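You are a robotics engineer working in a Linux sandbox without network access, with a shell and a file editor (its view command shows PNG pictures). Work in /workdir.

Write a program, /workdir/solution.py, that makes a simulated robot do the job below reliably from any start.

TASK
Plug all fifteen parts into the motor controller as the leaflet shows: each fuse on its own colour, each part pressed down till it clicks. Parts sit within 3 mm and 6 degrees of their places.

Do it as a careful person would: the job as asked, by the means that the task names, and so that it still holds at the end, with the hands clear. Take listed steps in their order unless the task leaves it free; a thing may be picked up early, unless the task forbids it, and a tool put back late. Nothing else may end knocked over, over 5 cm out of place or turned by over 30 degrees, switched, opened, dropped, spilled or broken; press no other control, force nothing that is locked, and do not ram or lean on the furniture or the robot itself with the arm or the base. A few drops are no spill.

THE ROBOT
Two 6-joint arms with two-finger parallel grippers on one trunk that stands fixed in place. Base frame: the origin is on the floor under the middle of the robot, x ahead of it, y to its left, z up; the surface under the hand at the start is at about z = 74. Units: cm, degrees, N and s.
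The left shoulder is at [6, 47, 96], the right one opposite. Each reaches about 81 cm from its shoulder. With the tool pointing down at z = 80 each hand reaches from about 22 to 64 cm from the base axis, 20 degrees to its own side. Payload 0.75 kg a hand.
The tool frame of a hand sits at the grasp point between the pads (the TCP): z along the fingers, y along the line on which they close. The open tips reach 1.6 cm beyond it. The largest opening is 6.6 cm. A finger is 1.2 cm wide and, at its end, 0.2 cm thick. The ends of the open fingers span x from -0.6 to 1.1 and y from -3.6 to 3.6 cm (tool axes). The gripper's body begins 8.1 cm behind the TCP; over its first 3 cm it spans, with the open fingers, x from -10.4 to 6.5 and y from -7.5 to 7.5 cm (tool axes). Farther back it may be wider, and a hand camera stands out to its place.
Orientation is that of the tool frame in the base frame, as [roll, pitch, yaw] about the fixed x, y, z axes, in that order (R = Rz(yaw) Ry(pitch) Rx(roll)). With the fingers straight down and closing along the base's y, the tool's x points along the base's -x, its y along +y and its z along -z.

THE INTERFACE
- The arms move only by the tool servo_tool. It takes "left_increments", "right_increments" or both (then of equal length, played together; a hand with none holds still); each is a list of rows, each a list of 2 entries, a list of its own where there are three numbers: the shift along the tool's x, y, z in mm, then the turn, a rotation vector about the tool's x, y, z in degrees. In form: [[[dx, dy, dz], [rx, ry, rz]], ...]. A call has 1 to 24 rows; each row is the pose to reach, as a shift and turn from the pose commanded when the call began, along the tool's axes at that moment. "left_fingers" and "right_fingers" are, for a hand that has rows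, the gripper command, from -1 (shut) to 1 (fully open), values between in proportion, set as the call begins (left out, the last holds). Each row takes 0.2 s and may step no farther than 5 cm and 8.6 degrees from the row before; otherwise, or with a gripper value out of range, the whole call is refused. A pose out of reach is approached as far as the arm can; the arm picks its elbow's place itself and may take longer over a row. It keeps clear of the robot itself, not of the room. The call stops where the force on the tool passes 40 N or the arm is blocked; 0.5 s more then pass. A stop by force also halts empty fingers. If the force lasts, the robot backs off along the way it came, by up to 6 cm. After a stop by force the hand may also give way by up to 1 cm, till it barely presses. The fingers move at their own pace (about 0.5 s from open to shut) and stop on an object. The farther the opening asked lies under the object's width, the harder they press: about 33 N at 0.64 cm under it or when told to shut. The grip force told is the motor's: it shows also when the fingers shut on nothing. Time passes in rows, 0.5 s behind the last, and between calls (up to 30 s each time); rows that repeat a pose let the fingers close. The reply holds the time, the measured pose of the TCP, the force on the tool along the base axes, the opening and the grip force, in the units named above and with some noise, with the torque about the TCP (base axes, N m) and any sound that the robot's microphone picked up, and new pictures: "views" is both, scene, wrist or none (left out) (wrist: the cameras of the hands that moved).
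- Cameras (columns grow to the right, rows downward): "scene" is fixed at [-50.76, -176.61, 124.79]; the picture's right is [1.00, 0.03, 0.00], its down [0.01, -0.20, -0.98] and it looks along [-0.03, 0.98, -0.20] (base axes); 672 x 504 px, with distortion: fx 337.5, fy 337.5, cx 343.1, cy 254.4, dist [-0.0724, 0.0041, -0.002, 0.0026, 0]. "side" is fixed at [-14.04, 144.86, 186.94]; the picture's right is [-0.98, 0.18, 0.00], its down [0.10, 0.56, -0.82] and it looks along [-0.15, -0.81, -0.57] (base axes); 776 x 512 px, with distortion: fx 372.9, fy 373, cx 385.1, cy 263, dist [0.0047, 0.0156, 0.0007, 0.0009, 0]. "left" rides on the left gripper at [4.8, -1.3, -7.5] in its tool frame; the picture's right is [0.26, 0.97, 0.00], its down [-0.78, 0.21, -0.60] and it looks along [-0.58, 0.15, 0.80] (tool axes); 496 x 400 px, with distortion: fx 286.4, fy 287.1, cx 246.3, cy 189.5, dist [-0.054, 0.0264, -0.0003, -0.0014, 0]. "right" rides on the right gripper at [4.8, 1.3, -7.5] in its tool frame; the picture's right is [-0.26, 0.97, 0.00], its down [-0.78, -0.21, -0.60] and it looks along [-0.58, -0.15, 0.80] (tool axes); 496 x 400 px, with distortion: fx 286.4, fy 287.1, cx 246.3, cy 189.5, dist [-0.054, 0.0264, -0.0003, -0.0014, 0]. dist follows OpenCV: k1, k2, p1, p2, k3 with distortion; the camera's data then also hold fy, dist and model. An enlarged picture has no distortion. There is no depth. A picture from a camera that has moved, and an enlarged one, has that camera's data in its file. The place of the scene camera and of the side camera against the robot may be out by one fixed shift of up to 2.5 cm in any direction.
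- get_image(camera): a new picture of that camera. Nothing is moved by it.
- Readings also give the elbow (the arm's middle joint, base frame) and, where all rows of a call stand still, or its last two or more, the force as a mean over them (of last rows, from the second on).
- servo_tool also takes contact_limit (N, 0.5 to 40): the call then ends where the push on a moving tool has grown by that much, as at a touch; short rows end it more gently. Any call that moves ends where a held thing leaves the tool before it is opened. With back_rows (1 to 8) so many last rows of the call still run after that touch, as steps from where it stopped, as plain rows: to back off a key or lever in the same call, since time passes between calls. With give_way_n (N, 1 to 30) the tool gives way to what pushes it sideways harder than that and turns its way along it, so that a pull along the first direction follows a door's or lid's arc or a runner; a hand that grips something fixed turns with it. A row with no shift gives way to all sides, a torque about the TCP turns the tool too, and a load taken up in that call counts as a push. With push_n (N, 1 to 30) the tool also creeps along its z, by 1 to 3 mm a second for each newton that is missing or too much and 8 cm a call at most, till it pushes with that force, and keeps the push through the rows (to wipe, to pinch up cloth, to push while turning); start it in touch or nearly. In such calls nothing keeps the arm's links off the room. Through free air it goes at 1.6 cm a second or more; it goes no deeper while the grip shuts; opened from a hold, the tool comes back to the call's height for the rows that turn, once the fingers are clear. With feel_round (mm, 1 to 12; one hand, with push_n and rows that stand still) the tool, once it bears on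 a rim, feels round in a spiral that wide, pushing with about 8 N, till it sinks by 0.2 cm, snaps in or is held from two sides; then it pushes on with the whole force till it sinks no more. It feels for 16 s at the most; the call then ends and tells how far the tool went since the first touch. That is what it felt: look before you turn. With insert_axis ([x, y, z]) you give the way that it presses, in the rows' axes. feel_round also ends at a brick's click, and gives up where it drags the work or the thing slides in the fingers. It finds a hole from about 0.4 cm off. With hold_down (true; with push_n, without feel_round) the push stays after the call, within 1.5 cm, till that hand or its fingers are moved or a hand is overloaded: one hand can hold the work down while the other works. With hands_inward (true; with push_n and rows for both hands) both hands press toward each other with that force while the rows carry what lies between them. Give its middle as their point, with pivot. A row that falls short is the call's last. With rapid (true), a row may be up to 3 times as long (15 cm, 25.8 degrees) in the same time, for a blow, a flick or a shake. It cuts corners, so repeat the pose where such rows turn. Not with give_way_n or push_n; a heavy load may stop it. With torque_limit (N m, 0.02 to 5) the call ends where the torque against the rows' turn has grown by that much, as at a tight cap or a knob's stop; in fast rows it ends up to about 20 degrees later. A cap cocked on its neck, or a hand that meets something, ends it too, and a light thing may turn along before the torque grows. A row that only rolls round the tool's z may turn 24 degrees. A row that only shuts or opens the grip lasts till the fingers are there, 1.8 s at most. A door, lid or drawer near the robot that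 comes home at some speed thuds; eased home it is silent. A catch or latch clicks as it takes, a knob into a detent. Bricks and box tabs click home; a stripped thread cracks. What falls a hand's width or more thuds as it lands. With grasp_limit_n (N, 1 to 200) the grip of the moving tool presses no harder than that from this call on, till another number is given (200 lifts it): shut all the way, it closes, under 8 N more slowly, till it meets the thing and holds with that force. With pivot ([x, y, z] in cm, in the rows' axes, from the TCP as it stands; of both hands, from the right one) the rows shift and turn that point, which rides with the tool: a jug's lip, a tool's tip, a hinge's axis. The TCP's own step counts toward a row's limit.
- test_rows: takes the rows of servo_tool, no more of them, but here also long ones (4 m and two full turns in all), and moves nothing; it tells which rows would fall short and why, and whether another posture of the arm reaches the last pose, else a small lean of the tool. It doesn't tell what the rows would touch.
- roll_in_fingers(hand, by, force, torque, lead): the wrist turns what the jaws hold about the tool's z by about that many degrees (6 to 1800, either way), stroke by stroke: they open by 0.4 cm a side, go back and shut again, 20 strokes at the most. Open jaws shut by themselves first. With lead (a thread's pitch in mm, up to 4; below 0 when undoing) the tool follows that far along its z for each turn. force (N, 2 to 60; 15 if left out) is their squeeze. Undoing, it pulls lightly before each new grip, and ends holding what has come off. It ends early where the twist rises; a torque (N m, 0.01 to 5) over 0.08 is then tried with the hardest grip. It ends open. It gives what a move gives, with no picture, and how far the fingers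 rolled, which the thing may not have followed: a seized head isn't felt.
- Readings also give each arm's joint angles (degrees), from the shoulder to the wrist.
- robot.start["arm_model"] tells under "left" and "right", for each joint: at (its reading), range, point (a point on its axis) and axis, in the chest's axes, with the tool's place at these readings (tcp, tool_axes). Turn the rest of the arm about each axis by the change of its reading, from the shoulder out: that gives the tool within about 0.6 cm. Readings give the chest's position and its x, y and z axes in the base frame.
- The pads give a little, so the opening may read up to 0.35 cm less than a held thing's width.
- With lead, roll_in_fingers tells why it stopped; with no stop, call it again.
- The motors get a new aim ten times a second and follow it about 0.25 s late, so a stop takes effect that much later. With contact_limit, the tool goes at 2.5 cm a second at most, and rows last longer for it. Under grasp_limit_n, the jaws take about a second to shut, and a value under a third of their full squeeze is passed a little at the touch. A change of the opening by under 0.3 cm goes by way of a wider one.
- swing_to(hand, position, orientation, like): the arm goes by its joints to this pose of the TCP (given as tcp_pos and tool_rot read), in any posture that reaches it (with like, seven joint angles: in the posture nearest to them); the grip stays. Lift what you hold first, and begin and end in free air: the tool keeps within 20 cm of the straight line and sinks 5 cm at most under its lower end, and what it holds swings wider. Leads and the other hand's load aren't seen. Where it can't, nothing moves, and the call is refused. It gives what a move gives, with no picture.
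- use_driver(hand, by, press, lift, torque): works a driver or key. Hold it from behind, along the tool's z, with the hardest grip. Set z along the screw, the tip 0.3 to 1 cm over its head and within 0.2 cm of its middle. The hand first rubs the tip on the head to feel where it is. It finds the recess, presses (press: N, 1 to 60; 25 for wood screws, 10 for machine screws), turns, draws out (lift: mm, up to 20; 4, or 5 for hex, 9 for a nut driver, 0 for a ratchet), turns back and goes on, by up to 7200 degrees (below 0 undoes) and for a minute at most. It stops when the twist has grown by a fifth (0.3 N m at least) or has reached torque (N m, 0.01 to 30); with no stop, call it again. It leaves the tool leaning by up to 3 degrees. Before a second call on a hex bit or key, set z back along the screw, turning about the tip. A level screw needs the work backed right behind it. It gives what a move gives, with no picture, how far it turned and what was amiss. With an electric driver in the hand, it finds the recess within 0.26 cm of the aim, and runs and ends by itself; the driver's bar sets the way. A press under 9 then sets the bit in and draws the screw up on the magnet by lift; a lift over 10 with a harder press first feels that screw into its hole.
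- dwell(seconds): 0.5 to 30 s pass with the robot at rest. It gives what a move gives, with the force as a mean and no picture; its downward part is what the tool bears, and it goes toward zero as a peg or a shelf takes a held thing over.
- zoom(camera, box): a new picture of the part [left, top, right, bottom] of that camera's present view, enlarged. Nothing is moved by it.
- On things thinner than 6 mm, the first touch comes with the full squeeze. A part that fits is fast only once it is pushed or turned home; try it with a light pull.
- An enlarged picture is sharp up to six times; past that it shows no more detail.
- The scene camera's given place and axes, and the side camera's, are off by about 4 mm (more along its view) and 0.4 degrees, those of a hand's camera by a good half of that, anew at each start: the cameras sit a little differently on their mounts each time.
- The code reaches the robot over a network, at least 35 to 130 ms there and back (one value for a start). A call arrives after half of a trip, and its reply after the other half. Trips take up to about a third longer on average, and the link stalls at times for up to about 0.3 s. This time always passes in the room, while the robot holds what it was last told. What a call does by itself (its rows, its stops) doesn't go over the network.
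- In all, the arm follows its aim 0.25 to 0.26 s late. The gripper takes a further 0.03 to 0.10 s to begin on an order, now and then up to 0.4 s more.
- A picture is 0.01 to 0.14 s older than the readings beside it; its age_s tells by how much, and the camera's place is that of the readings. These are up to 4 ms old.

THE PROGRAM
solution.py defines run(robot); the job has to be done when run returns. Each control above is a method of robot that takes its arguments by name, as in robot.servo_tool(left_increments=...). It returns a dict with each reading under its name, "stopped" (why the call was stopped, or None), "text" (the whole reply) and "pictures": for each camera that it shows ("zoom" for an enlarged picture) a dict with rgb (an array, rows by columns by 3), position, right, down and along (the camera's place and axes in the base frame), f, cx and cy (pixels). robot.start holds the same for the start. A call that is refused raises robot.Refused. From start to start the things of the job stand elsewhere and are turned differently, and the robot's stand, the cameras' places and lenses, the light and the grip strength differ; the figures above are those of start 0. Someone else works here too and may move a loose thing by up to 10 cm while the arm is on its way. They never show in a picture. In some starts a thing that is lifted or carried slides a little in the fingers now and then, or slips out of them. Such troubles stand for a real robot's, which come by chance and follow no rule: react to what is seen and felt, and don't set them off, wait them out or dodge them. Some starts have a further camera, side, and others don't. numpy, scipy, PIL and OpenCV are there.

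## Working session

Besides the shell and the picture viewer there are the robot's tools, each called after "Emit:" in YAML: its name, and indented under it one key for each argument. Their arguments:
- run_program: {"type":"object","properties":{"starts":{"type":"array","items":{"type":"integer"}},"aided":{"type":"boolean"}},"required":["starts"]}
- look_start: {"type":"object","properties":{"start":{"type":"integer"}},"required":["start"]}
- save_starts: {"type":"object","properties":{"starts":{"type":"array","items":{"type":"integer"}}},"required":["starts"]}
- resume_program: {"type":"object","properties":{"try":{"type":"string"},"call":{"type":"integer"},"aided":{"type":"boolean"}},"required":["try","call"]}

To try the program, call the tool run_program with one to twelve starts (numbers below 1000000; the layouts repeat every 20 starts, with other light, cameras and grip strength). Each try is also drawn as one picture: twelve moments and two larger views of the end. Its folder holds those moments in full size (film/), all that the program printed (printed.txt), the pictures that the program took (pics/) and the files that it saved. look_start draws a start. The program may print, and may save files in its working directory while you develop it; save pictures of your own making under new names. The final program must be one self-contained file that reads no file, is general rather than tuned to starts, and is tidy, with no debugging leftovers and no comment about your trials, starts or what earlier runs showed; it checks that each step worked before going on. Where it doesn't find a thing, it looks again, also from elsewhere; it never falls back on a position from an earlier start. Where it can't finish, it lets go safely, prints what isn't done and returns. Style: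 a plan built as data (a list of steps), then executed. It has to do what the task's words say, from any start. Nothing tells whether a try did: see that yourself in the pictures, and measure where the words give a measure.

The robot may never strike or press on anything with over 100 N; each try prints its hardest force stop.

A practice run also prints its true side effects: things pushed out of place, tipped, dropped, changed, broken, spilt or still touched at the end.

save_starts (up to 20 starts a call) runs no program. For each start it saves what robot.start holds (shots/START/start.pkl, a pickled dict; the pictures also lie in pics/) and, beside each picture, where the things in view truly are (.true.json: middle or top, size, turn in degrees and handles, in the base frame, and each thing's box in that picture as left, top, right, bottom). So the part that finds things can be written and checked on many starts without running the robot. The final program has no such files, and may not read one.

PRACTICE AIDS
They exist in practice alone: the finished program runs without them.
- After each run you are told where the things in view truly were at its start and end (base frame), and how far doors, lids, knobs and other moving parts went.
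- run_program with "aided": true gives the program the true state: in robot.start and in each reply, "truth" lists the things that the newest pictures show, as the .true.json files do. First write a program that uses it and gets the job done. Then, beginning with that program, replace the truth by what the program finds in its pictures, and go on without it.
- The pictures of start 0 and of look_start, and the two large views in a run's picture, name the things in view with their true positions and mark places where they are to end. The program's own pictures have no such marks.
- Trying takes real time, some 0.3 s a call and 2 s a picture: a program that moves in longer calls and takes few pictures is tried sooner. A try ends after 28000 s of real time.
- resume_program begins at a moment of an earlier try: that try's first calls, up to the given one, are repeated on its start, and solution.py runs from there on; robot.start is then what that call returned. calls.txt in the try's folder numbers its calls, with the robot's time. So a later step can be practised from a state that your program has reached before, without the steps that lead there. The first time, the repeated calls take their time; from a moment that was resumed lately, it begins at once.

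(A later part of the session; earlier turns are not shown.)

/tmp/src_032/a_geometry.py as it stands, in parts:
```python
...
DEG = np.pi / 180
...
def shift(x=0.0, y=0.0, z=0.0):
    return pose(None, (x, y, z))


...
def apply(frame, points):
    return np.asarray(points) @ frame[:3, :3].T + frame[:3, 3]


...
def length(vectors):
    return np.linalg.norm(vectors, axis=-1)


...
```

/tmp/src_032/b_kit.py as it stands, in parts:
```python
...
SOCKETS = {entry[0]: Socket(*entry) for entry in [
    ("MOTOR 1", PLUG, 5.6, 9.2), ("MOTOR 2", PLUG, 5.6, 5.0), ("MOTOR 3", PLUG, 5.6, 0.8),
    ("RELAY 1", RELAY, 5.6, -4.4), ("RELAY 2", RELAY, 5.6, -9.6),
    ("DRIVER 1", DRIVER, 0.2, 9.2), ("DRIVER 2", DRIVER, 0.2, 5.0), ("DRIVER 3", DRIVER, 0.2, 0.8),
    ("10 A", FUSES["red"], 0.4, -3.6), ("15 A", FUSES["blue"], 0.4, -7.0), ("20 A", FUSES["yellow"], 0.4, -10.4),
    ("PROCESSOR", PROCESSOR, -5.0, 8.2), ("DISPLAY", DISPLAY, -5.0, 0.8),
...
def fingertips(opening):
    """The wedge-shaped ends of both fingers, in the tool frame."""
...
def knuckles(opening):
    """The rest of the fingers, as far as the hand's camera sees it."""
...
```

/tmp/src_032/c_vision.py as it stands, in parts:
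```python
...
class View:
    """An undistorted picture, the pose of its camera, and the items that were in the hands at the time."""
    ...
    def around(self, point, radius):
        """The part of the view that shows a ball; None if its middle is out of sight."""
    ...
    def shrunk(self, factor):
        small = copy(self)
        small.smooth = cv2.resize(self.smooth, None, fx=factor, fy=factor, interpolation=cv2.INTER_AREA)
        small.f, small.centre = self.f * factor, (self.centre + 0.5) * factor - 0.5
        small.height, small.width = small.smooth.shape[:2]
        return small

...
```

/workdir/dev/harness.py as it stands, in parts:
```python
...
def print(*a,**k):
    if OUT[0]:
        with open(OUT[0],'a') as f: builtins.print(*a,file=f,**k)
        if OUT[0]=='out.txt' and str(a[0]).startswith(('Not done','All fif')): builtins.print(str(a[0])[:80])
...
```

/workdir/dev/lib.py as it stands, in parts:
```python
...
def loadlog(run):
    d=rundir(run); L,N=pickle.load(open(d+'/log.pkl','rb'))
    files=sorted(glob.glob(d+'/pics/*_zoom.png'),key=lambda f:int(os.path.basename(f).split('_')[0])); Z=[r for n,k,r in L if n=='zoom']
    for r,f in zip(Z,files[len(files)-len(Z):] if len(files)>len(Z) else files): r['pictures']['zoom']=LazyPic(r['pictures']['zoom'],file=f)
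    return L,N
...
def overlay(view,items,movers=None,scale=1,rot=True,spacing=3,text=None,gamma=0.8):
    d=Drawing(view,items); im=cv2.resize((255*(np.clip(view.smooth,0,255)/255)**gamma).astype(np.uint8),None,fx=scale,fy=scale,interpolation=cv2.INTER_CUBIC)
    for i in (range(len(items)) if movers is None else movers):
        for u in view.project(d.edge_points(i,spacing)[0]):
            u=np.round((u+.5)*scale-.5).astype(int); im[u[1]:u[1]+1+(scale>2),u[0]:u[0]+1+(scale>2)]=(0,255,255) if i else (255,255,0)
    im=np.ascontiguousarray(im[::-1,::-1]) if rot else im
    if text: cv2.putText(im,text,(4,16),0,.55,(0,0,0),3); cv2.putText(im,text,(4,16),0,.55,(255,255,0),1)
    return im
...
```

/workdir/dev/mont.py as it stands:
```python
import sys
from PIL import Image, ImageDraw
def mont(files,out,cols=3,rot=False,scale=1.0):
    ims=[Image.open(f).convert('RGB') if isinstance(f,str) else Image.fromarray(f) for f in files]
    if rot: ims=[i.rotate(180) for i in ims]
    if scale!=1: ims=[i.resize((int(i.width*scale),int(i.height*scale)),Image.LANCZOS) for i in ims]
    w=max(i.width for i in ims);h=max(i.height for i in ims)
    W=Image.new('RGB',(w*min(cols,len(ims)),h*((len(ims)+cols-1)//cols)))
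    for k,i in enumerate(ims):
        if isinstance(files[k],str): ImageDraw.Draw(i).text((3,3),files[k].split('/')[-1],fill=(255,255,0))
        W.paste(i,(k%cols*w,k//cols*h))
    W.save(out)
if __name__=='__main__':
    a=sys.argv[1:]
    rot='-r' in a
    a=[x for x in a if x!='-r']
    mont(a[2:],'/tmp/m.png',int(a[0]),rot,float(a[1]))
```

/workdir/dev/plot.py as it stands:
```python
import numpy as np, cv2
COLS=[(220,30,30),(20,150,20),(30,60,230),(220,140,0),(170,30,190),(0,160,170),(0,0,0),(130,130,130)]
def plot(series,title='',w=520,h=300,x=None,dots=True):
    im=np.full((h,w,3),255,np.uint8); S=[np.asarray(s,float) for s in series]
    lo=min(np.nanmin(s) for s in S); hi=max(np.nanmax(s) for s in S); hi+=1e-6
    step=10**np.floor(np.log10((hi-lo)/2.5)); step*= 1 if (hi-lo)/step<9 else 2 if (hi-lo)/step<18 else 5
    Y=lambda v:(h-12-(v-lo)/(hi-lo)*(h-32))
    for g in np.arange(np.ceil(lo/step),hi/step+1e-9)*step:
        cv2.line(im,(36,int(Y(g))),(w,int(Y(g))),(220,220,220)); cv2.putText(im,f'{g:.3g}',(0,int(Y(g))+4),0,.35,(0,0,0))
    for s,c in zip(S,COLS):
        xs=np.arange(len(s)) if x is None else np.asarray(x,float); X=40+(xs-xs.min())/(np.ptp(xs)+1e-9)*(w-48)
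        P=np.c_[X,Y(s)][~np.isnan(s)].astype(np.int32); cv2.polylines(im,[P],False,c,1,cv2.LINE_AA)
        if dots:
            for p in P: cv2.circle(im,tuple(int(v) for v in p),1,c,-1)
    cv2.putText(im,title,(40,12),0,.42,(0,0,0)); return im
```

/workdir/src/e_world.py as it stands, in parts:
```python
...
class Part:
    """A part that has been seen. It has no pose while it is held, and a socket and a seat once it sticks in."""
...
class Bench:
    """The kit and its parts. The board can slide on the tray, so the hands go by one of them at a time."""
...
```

View /workdir/runs/034_start28/film.png

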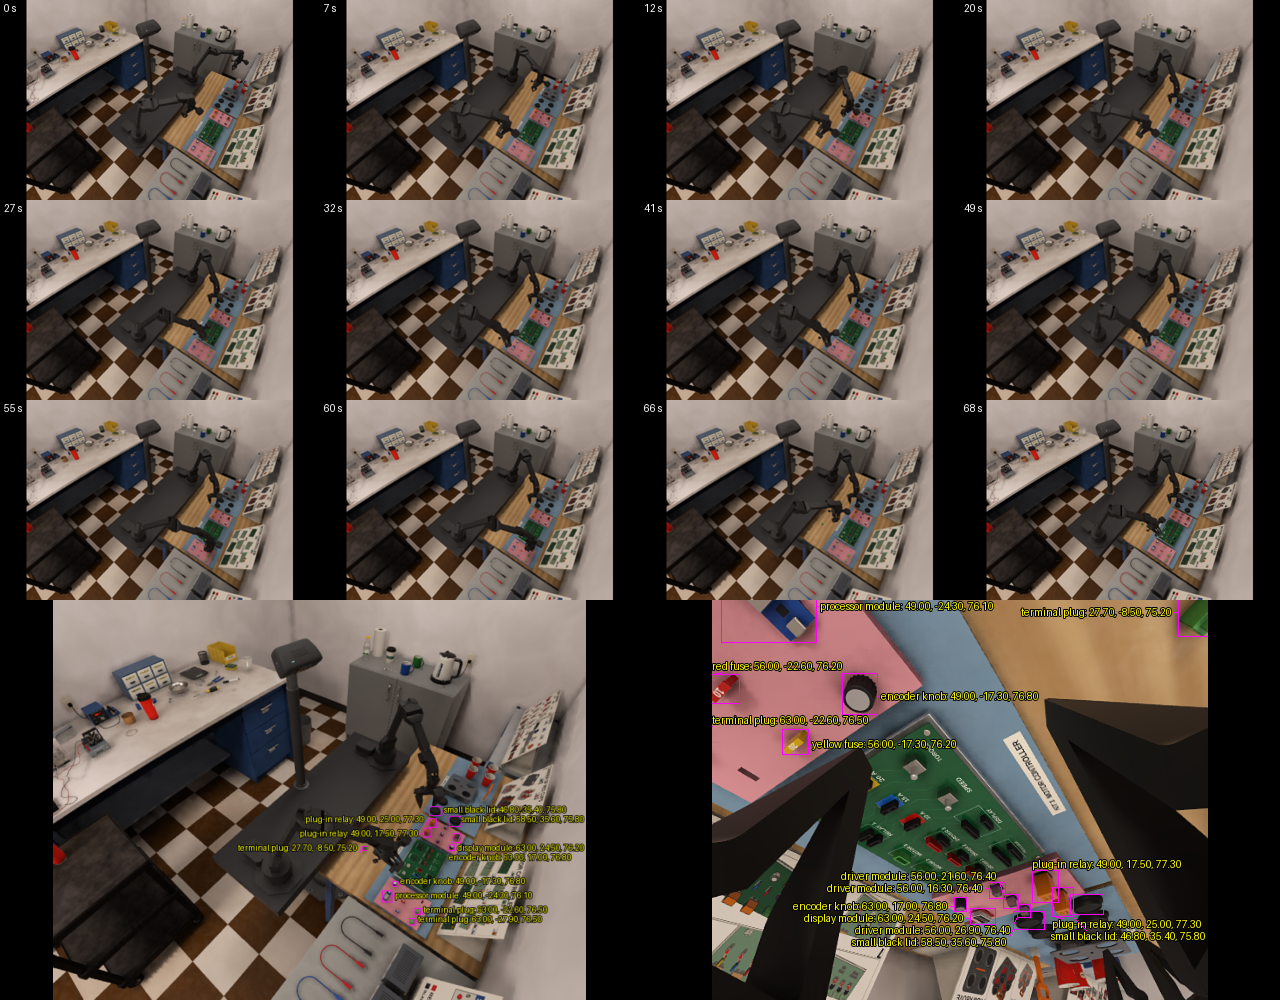

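Emit:
run_program:
  starts: [25,26,27,28]
  aided: true

```text
start 25: the program ran to its end; ended at 559 s after 363 calls; force stops 0; side effects: none; picture: runs/035_start25/film.png
truly, at the start (base frame, cm): processor module middle [49.0, -24.3, 76.1], turned -90.0 degrees; terminal plug middle [63.0, -17.3, 76.5], turned -90.0 degrees; terminal plug middle [63.0, -22.6, 76.5], turned -90.0 degrees; terminal plug middle [63.0, -27.9, 76.5], turned -90.0 degrees; plug-in relay middle [49.0, 25.0, 77.3], turned -90.0 degrees; plug-in relay middle [49.0, 17.5, 77.3], turned -90.0 degrees; red fuse middle [56.0, -22.6, 76.2], turned -90.0 degrees; blue fuse middle [56.0, -27.9, 76.2], turned -90.0 degrees; yellow fuse middle [56.0, -17.3, 76.2], turned -90.0 degrees; encoder knob middle [49.0, -17.3, 76.8], turned -90.0 degrees; cup carrier middle [52.5, 59.5, 76.9], turned -90.0 degrees; cup practice board middle [56.0, 61.0, 75.5], turned -90.0 degrees; carrier handle middle [66.5, 59.5, 81.1], turned -90.0 degrees; controller main board middle [55.0, -0.5, 76.7], turned -90.0 degrees; controller kit board middle [56.0, -0.5, 75.0], turned -90.0 degrees; black patch lead middle [44.8, -44.3, 74.3]
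truly, at the end (base frame, cm): processor module middle [47.8, -17.2, 76.9], turned -83.0 degrees; display module middle [50.0, 0.6, 78.3], turned -91.0 degrees; driver module middle [50.4, 12.8, 76.3], turned -83.0 degrees; driver module middle [53.5, 18.2, 77.1], turned 80.0 degrees; terminal plug middle [53.3, -3.2, 77.0], turned -40.0 degrees; terminal plug middle [56.1, -19.6, 76.6], turned 17.0 degrees; plug-in relay middle [44.4, 15.4, 77.0], turned 180.0 degrees; plug-in relay middle [48.3, 15.4, 78.1], turned -86.0 degrees; red fuse middle [55.6, -9.9, 77.0], turned -90.0 degrees; blue fuse middle [56.3, -25.5, 76.2], turned -90.0 degrees; yellow fuse middle [55.4, -13.2, 75.9], turned -90.0 degrees; encoder knob middle [62.3, 12.8, 76.0], turned -179.0 degrees; encoder knob middle [49.5, -7.4, 77.2], turned -89.0 degrees; small black lid middle [46.8, 35.4, 75.8], turned -90.0 degrees; small black lid middle [58.5, 35.6, 75.8], turned -90.0 degrees; black patch plug middle [54.9, -39.8, 74.6], turned -90.0 degrees
calls 364 real 701 cpu 148 clicks 0

start 26: the program ran to its end; ended at 601 s after 350 calls; force stops 0; side effects: none; picture: runs/035_start26/film.png
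truly, at the start (base frame, cm): processor module middle [49.0, -24.3, 76.1], turned -90.0 degrees; display module middle [63.0, 24.5, 76.2], turned -90.0 degrees; terminal plug middle [63.0, -17.3, 76.5], turned -90.0 degrees; terminal plug middle [63.0, -22.6, 76.5], turned -90.0 degrees; terminal plug middle [63.0, -27.9, 76.5], turned -90.0 degrees; plug-in relay middle [49.0, 25.0, 77.3], turned -90.0 degrees; plug-in relay middle [49.0, 17.5, 77.3], turned -90.0 degrees; red fuse middle [56.0, -22.6, 76.2], turned -90.0 degrees; blue fuse middle [56.0, -27.9, 76.2], turned -90.0 degrees; yellow fuse middle [56.0, -17.3, 76.2], turned -90.0 degrees; encoder knob middle [49.0, -17.3, 76.8], turned -90.0 degrees; cup carrier middle [52.5, 59.5, 76.9], turned -90.0 degrees; black patch lead middle [44.8, -44.3, 74.3]; cup practice board middle [56.0, 61.0, 75.5], turned -90.0 degrees; black patch plug middle [54.9, -39.8, 74.6], turned -90.0 degrees; controller main board middle [55.0, -0.5, 76.7], turned -90.0 degrees
truly, at the end (base frame, cm): processor module middle [39.7, -12.7, 75.1], turned -97.0 degrees; display module middle [49.0, -0.8, 77.5], turned -123.0 degrees; driver module middle [54.9, 0.4, 78.4], turned -89.0 degrees; driver module middle [55.3, 11.5, 77.5], turned -90.0 degrees; terminal plug middle [43.7, -0.8, 76.2], turned -60.0 degrees; terminal plug middle [52.3, -14.2, 76.0], turned -179.0 degrees; terminal plug middle [64.4, -27.8, 76.6], turned -95.0 degrees; plug-in relay middle [38.7, 8.9, 75.3], turned -91.0 degrees; plug-in relay middle [48.3, 12.9, 77.3], turned -108.0 degrees; red fuse middle [55.6, -6.2, 76.6], turned -90.0 degrees; blue fuse middle [55.5, -12.4, 76.6], turned -87.0 degrees; yellow fuse middle [55.3, -10.9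, 78.3], turned -90.0 degrees; encoder knob middle [48.6, -14.1, 76.2], turned -112.0 degrees; small black lid middle [46.8, 35.4, 75.8], turned -90.0 degrees; small black lid middle [58.5, 35.6, 75.8], turned -90.0 degrees; black patch plug middle [54.9, -39.8, 74.6], turned -90.0 degrees
calls 351 real 739 cpu 174 clicks 0

start 27: the program ran to its end; ended at 591 s after 355 calls; force stops 0; side effects: none; picture: runs/035_start27/film.png
truly, at the start (base frame, cm): processor module middle [49.0, -24.3, 76.1], turned -90.0 degrees; display module middle [63.0, 24.5, 76.2], turned -90.0 degrees; terminal plug middle [63.0, -17.3, 76.5], turned -90.0 degrees; terminal plug middle [63.0, -22.6, 76.5], turned -90.0 degrees; terminal plug middle [63.0, -27.9, 76.5], turned -90.0 degrees; plug-in relay middle [49.0, 25.0, 77.3], turned -90.0 degrees; plug-in relay middle [49.0, 17.5, 77.3], turned -90.0 degrees; red fuse middle [56.0, -22.6, 76.2], turned -90.0 degrees; blue fuse middle [56.0, -27.9, 76.2], turned -90.0 degrees; yellow fuse middle [56.0, -17.3, 76.2], turned -90.0 degrees; encoder knob middle [49.0, -17.3, 76.8], turned -90.0 degrees; cup carrier middle [52.5, 59.5, 76.9], turned -90.0 degrees; cup practice board middle [56.0, 61.0, 75.5], turned -90.0 degrees; small black lid middle [47.5, 44.7, 75.8], turned -90.0 degrees; carrier handle middle [66.5, 59.5, 81.1], turned -90.0 degrees; small black lid middle [59.0, 45.0, 75.8], turned -90.0 degrees
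truly, at the end (base frame, cm): processor module middle [44.2, -5.6, 75.9], turned -62.0 degrees; display module middle [59.1, 9.3, 77.4], turned -99.0 degrees; terminal plug middle [60.9, -14.1, 76.6], turned -90.0 degrees; terminal plug middle [48.1, -7.4, 77.0], turned -4.0 degrees; terminal plug middle [48.7, -1.8, 77.0], turned -135.0 degrees; plug-in relay middle [44.4, 1.9, 77.1], turned -9.0 degrees; plug-in relay middle [45.8, -2.2, 76.8], turned 7.0 degrees; red fuse middle [58.2, -4.5, 76.6], turned 147.0 degrees; blue fuse middle [55.4, -8.8, 76.6], turned -90.0 degrees; yellow fuse middle [56.3, -18.2, 76.2], turned -90.0 degrees; encoder knob middle [62.7, 13.0, 76.2], turned 33.0 degrees; encoder knob middle [48.4, -8.2, 78.6], turned -135.0 degrees; small black lid middle [46.8, 35.4, 75.8], turned -90.0 degrees; black patch plug middle [54.9, -39.8, 74.6], turned -90.0 degrees; small black lid middle [58.5, 35.6, 75.8], turned -90.0 degrees; black patch lead middle [44.8, -44.3, 74.3]
calls 356 real 747 cpu 185 clicks 0

start 28: the program ran to its end; ended at 521 s after 357 calls; force stops 0; side effects: none; picture: runs/035_start28/film.png
truly, at the start (base frame, cm): processor module middle [49.0, -24.3, 76.1], turned -90.0 degrees; display module middle [63.0, 24.5, 76.2], turned -90.0 degrees; terminal plug middle [63.0, -17.3, 76.5], turned -90.0 degrees; terminal plug middle [63.0, -22.6, 76.5], turned -90.0 degrees; terminal plug middle [63.0, -27.9, 76.5], turned -90.0 degrees; plug-in relay middle [49.0, 25.0, 77.3], turned -90.0 degrees; plug-in relay middle [49.0, 17.5, 77.3], turned -90.0 degrees; red fuse middle [56.0, -22.6, 76.2], turned -90.0 degrees; blue fuse middle [56.0, -27.9, 76.2], turned -90.0 degrees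; yellow fuse middle [56.0, -17.3, 76.2], turned -90.0 degrees; encoder knob middle [63.0, 17.0, 76.8], turned -90.0 degrees; encoder knob middle [49.0, -17.3, 76.8], turned -90.0 degrees; cup carrier middle [52.5, 59.5, 76.9], turned -90.0 degrees; cup practice board middle [56.0, 61.0, 75.5], turned -90.0 degrees; carrier handle middle [66.5, 59.5, 81.1], turned -90.0 degrees; controller main board middle [55.0, -0.5, 76.7], turned -90.0 degrees
truly, at the end (base frame, cm): processor module middle [43.5, -0.4, 75.9], turned -95.0 degrees; display module middle [49.7, 0.3, 78.3], turned -91.0 degrees; driver module middle [47.8, 21.5, 76.8], turned -90.0 degrees; terminal plug middle [34.3, -9.0, 74.6], turned 92.0 degrees; terminal plug middle [42.4, -6.9, 75.6], turned -78.0 degrees; terminal plug middle [45.5, 3.0, 76.0], turned -55.0 degrees; plug-in relay middle [32.5, 7.9, 75.3], turned -145.0 degrees; plug-in relay middle [43.7, 11.4, 76.0], turned -93.0 degrees; red fuse middle [55.4, -8.2, 77.2], turned 91.0 degrees; blue fuse middle [56.1, -17.4, 76.2], turned -90.0 degrees; yellow fuse middle [55.8, -13.3, 75.9], turned -90.0 degrees; encoder knob middle [62.8, 16.5, 76.8], turned -90.0 degrees; encoder knob middle [45.5, -5.4, 75.8], turned -101.0 degrees; small black lid middle [46.8, 35.4, 75.8], turned -90.0 degrees; black patch plug middle [54.9, -39.8, 74.6], turned -90.0 degrees; small black lid middle [58.5, 35.6, 75.8], turned -90.0 degrees
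calls 358 real 641 cpu 114 clicks 0
```

```bash
cd /workdir; cat > dev/drops.py <<'E'
exec(open('/workdir/dev/lib.py').read())
KINDS={s.kind.name:s.kind for s in SOCKETS.values()}
def samples(runs=('035/25','035/26','035/27','035/28')):
    out=[]
    for run in runs:
        L,N=loadlog(run)
        for i,n in enumerate(N):
            n=dict(n,run=run,i=i,L=L,name='%s.%d'%(run[-2:],i)); n['K']=KINDS[n['kind']]; out.append(n)
    return out
def scene(n,which):
    b=Bench([]); b.tray=n['tray']; b.parts=[Part(KINDS[k],p) for k,p in n['parts']]; vs=[]
    for d in n[which]:
        v=View(n['L'][d['call']][2]['pictures']['zoom'],d['camera']); v.foreground=[x for o,t in d['fore'] for x in ((fingertips(o),t),(knuckles(o),t))]; vs.append(v)
    return b,vs
def truemid(n): return np.array(n['true']['centre'])-[55,-.5,76.42]
def boxmid(k,p): q=apply(p,k.shape.points); return (q.min(0)+q.max(0))/2
def tilt(p): return np.arccos(np.clip(p[2,2],-1,1))/DEG
def tile(n,v,p,size=150,text=None,r=None):
    c=v.around(truemid(n),r or n['K'].radius*1.15)
    if c is None: return np.zeros((size,size,3),np.uint8)
    c=c.shrunk(size/max(c.width,c.height)); im=overlay(c,[(n['K'].shape,p if p is not None else shift(z=500))],text=text,spacing=4)
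    out=np.zeros((size+2,size+2,3),np.uint8); out[:im.shape[0],:im.shape[1]]=im[:size+2,:size+2]; return out[:size,:size]
if __name__=='__main__':
    S=samples()
    for n in S:
        t=n['true']; (p1,e1,m1),(p,e,m)=n['found']
        print(n['name'],n['kind'][:9].ljust(9),'went %.0f'%length((truemid(n)-n['at'])[:2]) if t else None,t and truemid(n).round(0),'tilt',t and t['tilt'],'| wide %.2f'%(e1-m1/12),p1 is not None and t and '%.1f'%length(boxmid(n['K'],p1)-truemid(n)),'| close %.2f'%(e-m/12),p is not None and t and '%.1f tilt %.0f'%(length(boxmid(n['K'],p)-truemid(n)),tilt(p)))
E
python3 dev/drops.py; grep -h "While" runs/035_*/out.txt
```

```text
25.0 relay     went 4 [-10.  16.   1.] tilt 104 | wide 0.22 0.2 | close -0.07 0.2 tilt 98
25.1 terminal  went 5 [-11.  -1.  -1.] tilt 90 | wide 0.28 0.5 | close 0.23 0.2 tilt 91
25.2 blue fuse went 1 [  1. -25.  -0.] tilt 87 | wide 0.30 0.1 | close 0.12 0.1 tilt 87
25.3 driver    went 5 [-2. 28.  1.] tilt 112 | wide 0.35 0.2 | close 0.43 6.1 tilt 0
25.4 display   went 0 [-5.  1.  2.] tilt 20 | wide 0.64 0.2 | close 0.63 0.2 tilt 20
25.5 knob      went 1 [ 7. 13. -0.] tilt 90 | wide 0.55 0.2 | close 0.41 0.3 tilt 138
25.6 knob      went 0 [-6. -7.  1.] tilt 0 | wide 0.67 0.0 | close 0.66 0.0 tilt 1
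25.7 terminal  went 3 [-2. -3.  1.] tilt 90 | wide 0.36 0.4 | close 0.19 0.2 tilt 179
25.8 driver    went 1 [-5. 13. -0.] tilt 50 | wide -0.67 5.3 | close 0.20 0.2 tilt 51
25.9 processor went 0 [ -7. -17.   0.] tilt 0 | wide 0.52 0.2 | close 0.45 0.3 tilt 2
25.10 terminal  went 2 [  1. -19.   0.] tilt 90 | wide 0.44 0.1 | close 0.37 0.3 tilt 91
25.11 yellow fu went 0 [  0. -13.  -1.] tilt 28 | wide 0.26 1.5 | close 0.20 0.1 tilt 26
25.12 red fuse  went 1 [ 1. -9.  1.] tilt 53 | wide 0.22 0.2 | close 0.15 0.1 tilt 55
25.13 driver    went 8 [-2. 19.  1.] tilt 180 | wide 0.31 0.1 | close 0.49 0.1 tilt 180
26.0 driver    went 0 [-0.  1.  2.] tilt 0 | wide 0.34 0.1 | close 0.04 1.1 tilt 8
26.1 red fuse  went 1 [ 1. -6.  0.] tilt 87 | wide 0.10 0.1 | close 0.02 0.1 tilt 80
26.2 terminal  went 0 [-11.  -0.  -0.] tilt 0 | wide 0.86 0.1 | close 0.80 0.1 tilt 0
26.3 knob      went 0 [-4. -2.  1.] tilt 0 | wide 0.71 0.1 | close 0.67 0.1 tilt 1
26.4 knob      went 1 [ -6. -14.  -0.] tilt 52 | wide 0.64 0.3 | close 0.47 0.1 tilt 50
26.5 terminal  went 3 [ -3. -14.  -0.] tilt 45 | wide 0.60 0.1 | close 0.62 0.2 tilt 44
26.6 processor went 6 [-15. -12.  -1.] tilt 117 | wide 0.30 0.3 | close 0.38 0.0 tilt 117
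26.7 blue fuse went 1 [  0. -12.   0.] tilt 87 | wide 0.45 0.8 | close 0.20 0.8 tilt 101
26.8 terminal  went 2 [  9. -27.   0.] tilt 90 | wide 0.44 0.2 | close 0.37 0.1 tilt 93
26.9 driver    went 0 [ 0. 12.  1.] tilt 0 | wide 0.39 11.2 | close 0.38 0.1 tilt 5
26.10 driver    went 0 [ 1. 16.  1.] tilt 0 | wide 0.39 16.3 | close 0.34 0.1 tilt 1
26.11 display   went 1 [-6. -0.  1.] tilt 5 | wide 0.49 0.1 | close 0.57 0.0 tilt 5
26.12 yellow fu went 0 [  0. -10.   2.] tilt 1 | wide 0.48 0.0 | close 0.14 0.1 tilt 4
26.13 relay     went 8 [-16.   9.  -1.] tilt 90 | wide 0.13 0.1 | close 0.27 0.1 tilt 90
26.14 relay     went 1 [-7. 13.  1.] tilt 87 | wide 0.27 11.2 | close 0.09 0.6 tilt 85
27.0 yellow fu went 1 [  1. -18.  -0.] tilt 87 | wide 0.39 0.1 | close 0.18 0.2 tilt 89
27.1 display   went 4 [ 4. 10.  1.] tilt 177 | wide 0.40 0.1 | close 0.39 0.1 tilt 176
27.2 terminal  went 1 [  6. -14.   0.] tilt 51 | wide 0.26 0.4 | close 0.20 0.5 tilt 144
27.3 driver    went 0 [-1.  5.  1.] tilt 0 | wide 0.74 11.9 | close 0.38 0.0 tilt 2
27.4 relay     went 0 [-11.   2.   1.] tilt 0 | wide 0.57 0.1 | close 0.38 0.1 tilt 1
27.5 knob      went 3 [ 8. 14. -0.] tilt 153 | wide 0.84 0.1 | close 0.69 0.1 tilt 153
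27.6 blue fuse went 1 [ 0. -8.  0.] tilt 87 | wide 0.26 0.1 | close 0.18 0.1 tilt 88
27.7 terminal  went 2 [-7. -7.  1.] tilt 90 | wide 0.22 0.6 | close 0.10 0.5 tilt 177
27.8 driver    went 2 [-2. 10.  1.] tilt 122 | wide 0.09 0.1 | close -0.03 0.1 tilt 123
27.9 red fuse  went 3 [ 3. -4.  0.] tilt 87 | wide 0.18 0.7 | close -0.00 0.7 tilt 91
27.10 terminal  went 4 [-7. -1.  1.] tilt 90 | wide 0.24 6.0 | close 0.11 0.6 tilt 154
27.11 knob      went 2 [-7. -8.  2.] tilt 86 | wide 0.23 0.3 | close -0.01 0.8 tilt 129
27.12 driver    went 2 [-2.  7.  1.] tilt 112 | wide 0.12 0.2 | close -0.03 0.2 tilt 112
27.13 relay     went 0 [-11.  -4.   2.] tilt 14 | wide 0.17 3.2 | close 0.21 3.2 tilt 92
28.0 terminal  went 15 [-21.  -8.  -2.] tilt 90 | wide -1.00 False | close 0.11 0.8 tilt 91
28.1 relay     went 13 [-22.   8.  -1.] tilt 90 | wide -1.00 False | close 0.49 0.3 tilt 90
28.2 yellow fu went 0 [  1. -13.  -1.] tilt 31 | wide 0.26 2.3 | close 0.34 2.2 tilt 33
28.3 red fuse  went 0 [ 0. -8.  1.] tilt 123 | wide 0.17 0.7 | close 0.06 0.6 tilt 53
28.4 relay     went 3 [-11.  12.  -0.] tilt 90 | wide 0.45 0.1 | close 0.36 0.0 tilt 88
28.5 driver    went 8 [-7. 22.  0.] tilt 103 | wide 0.28 0.3 | close 0.43 0.2 tilt 100
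28.6 driver    went 0 [ 1. 22.  1.] tilt 0 | wide 0.43 0.1 | close 0.49 0.1 tilt 2
28.7 processor went 0 [-12.   0.  -1.] tilt 0 | wide 0.55 0.1 | close 0.49 0.1 tilt 1
28.8 knob      went 0 [ 8. 17.  0.] tilt 0 | wide 0.77 0.1 | close 0.76 0.1 tilt 1
28.9 blue fuse went 1 [  1. -17.  -0.] tilt 87 | wide 0.49 0.1 | close 0.13 0.1 tilt 88
28.10 terminal  went 0 [-11.  -6.  -0.] tilt 0 | wide 0.74 0.1 | close 0.71 0.1 tilt 0
28.11 display   went 0 [-5.  1.  2.] tilt 0 | wide 0.65 0.1 | close 0.65 0.1 tilt 0
28.12 driver    went 0 [ 1. 13. -0.] tilt 2 | wide 0.43 0.1 | close 0.45 0.1 tilt 5
28.13 terminal  went 2 [-10.   4.  -0.] tilt 90 | wide 0.33 0.6 | close 0.17 0.8 tilt 150
28.14 knob      went 6 [-10.  -5.  -1.] tilt 0 | wide 0.68 0.1 | close 0.71 0.1 tilt 4
While dropping:  the left camera does not see the kit where it was
While dropping:  the right camera does not see the kit where it was
```

```bash
cd /workdir; cat > /tmp/t1.py <<'E'
__name__='x'
exec(open('/workdir/dev/drops.py').read())
S=samples(); ims=[]
for n in S:
    if n['true']['tilt']>25 and ('term' in n['kind'] or 'fuse' in n['kind']):
        b,vs=scene(n,'close')
        for j,v in enumerate(vs): ims.append(tile(n,v,None,160,n['name'] if j==0 else None))
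mont(ims,'/tmp/m.png',8)
E
python3 /tmp/t1.py
```

```text
(no output)
```

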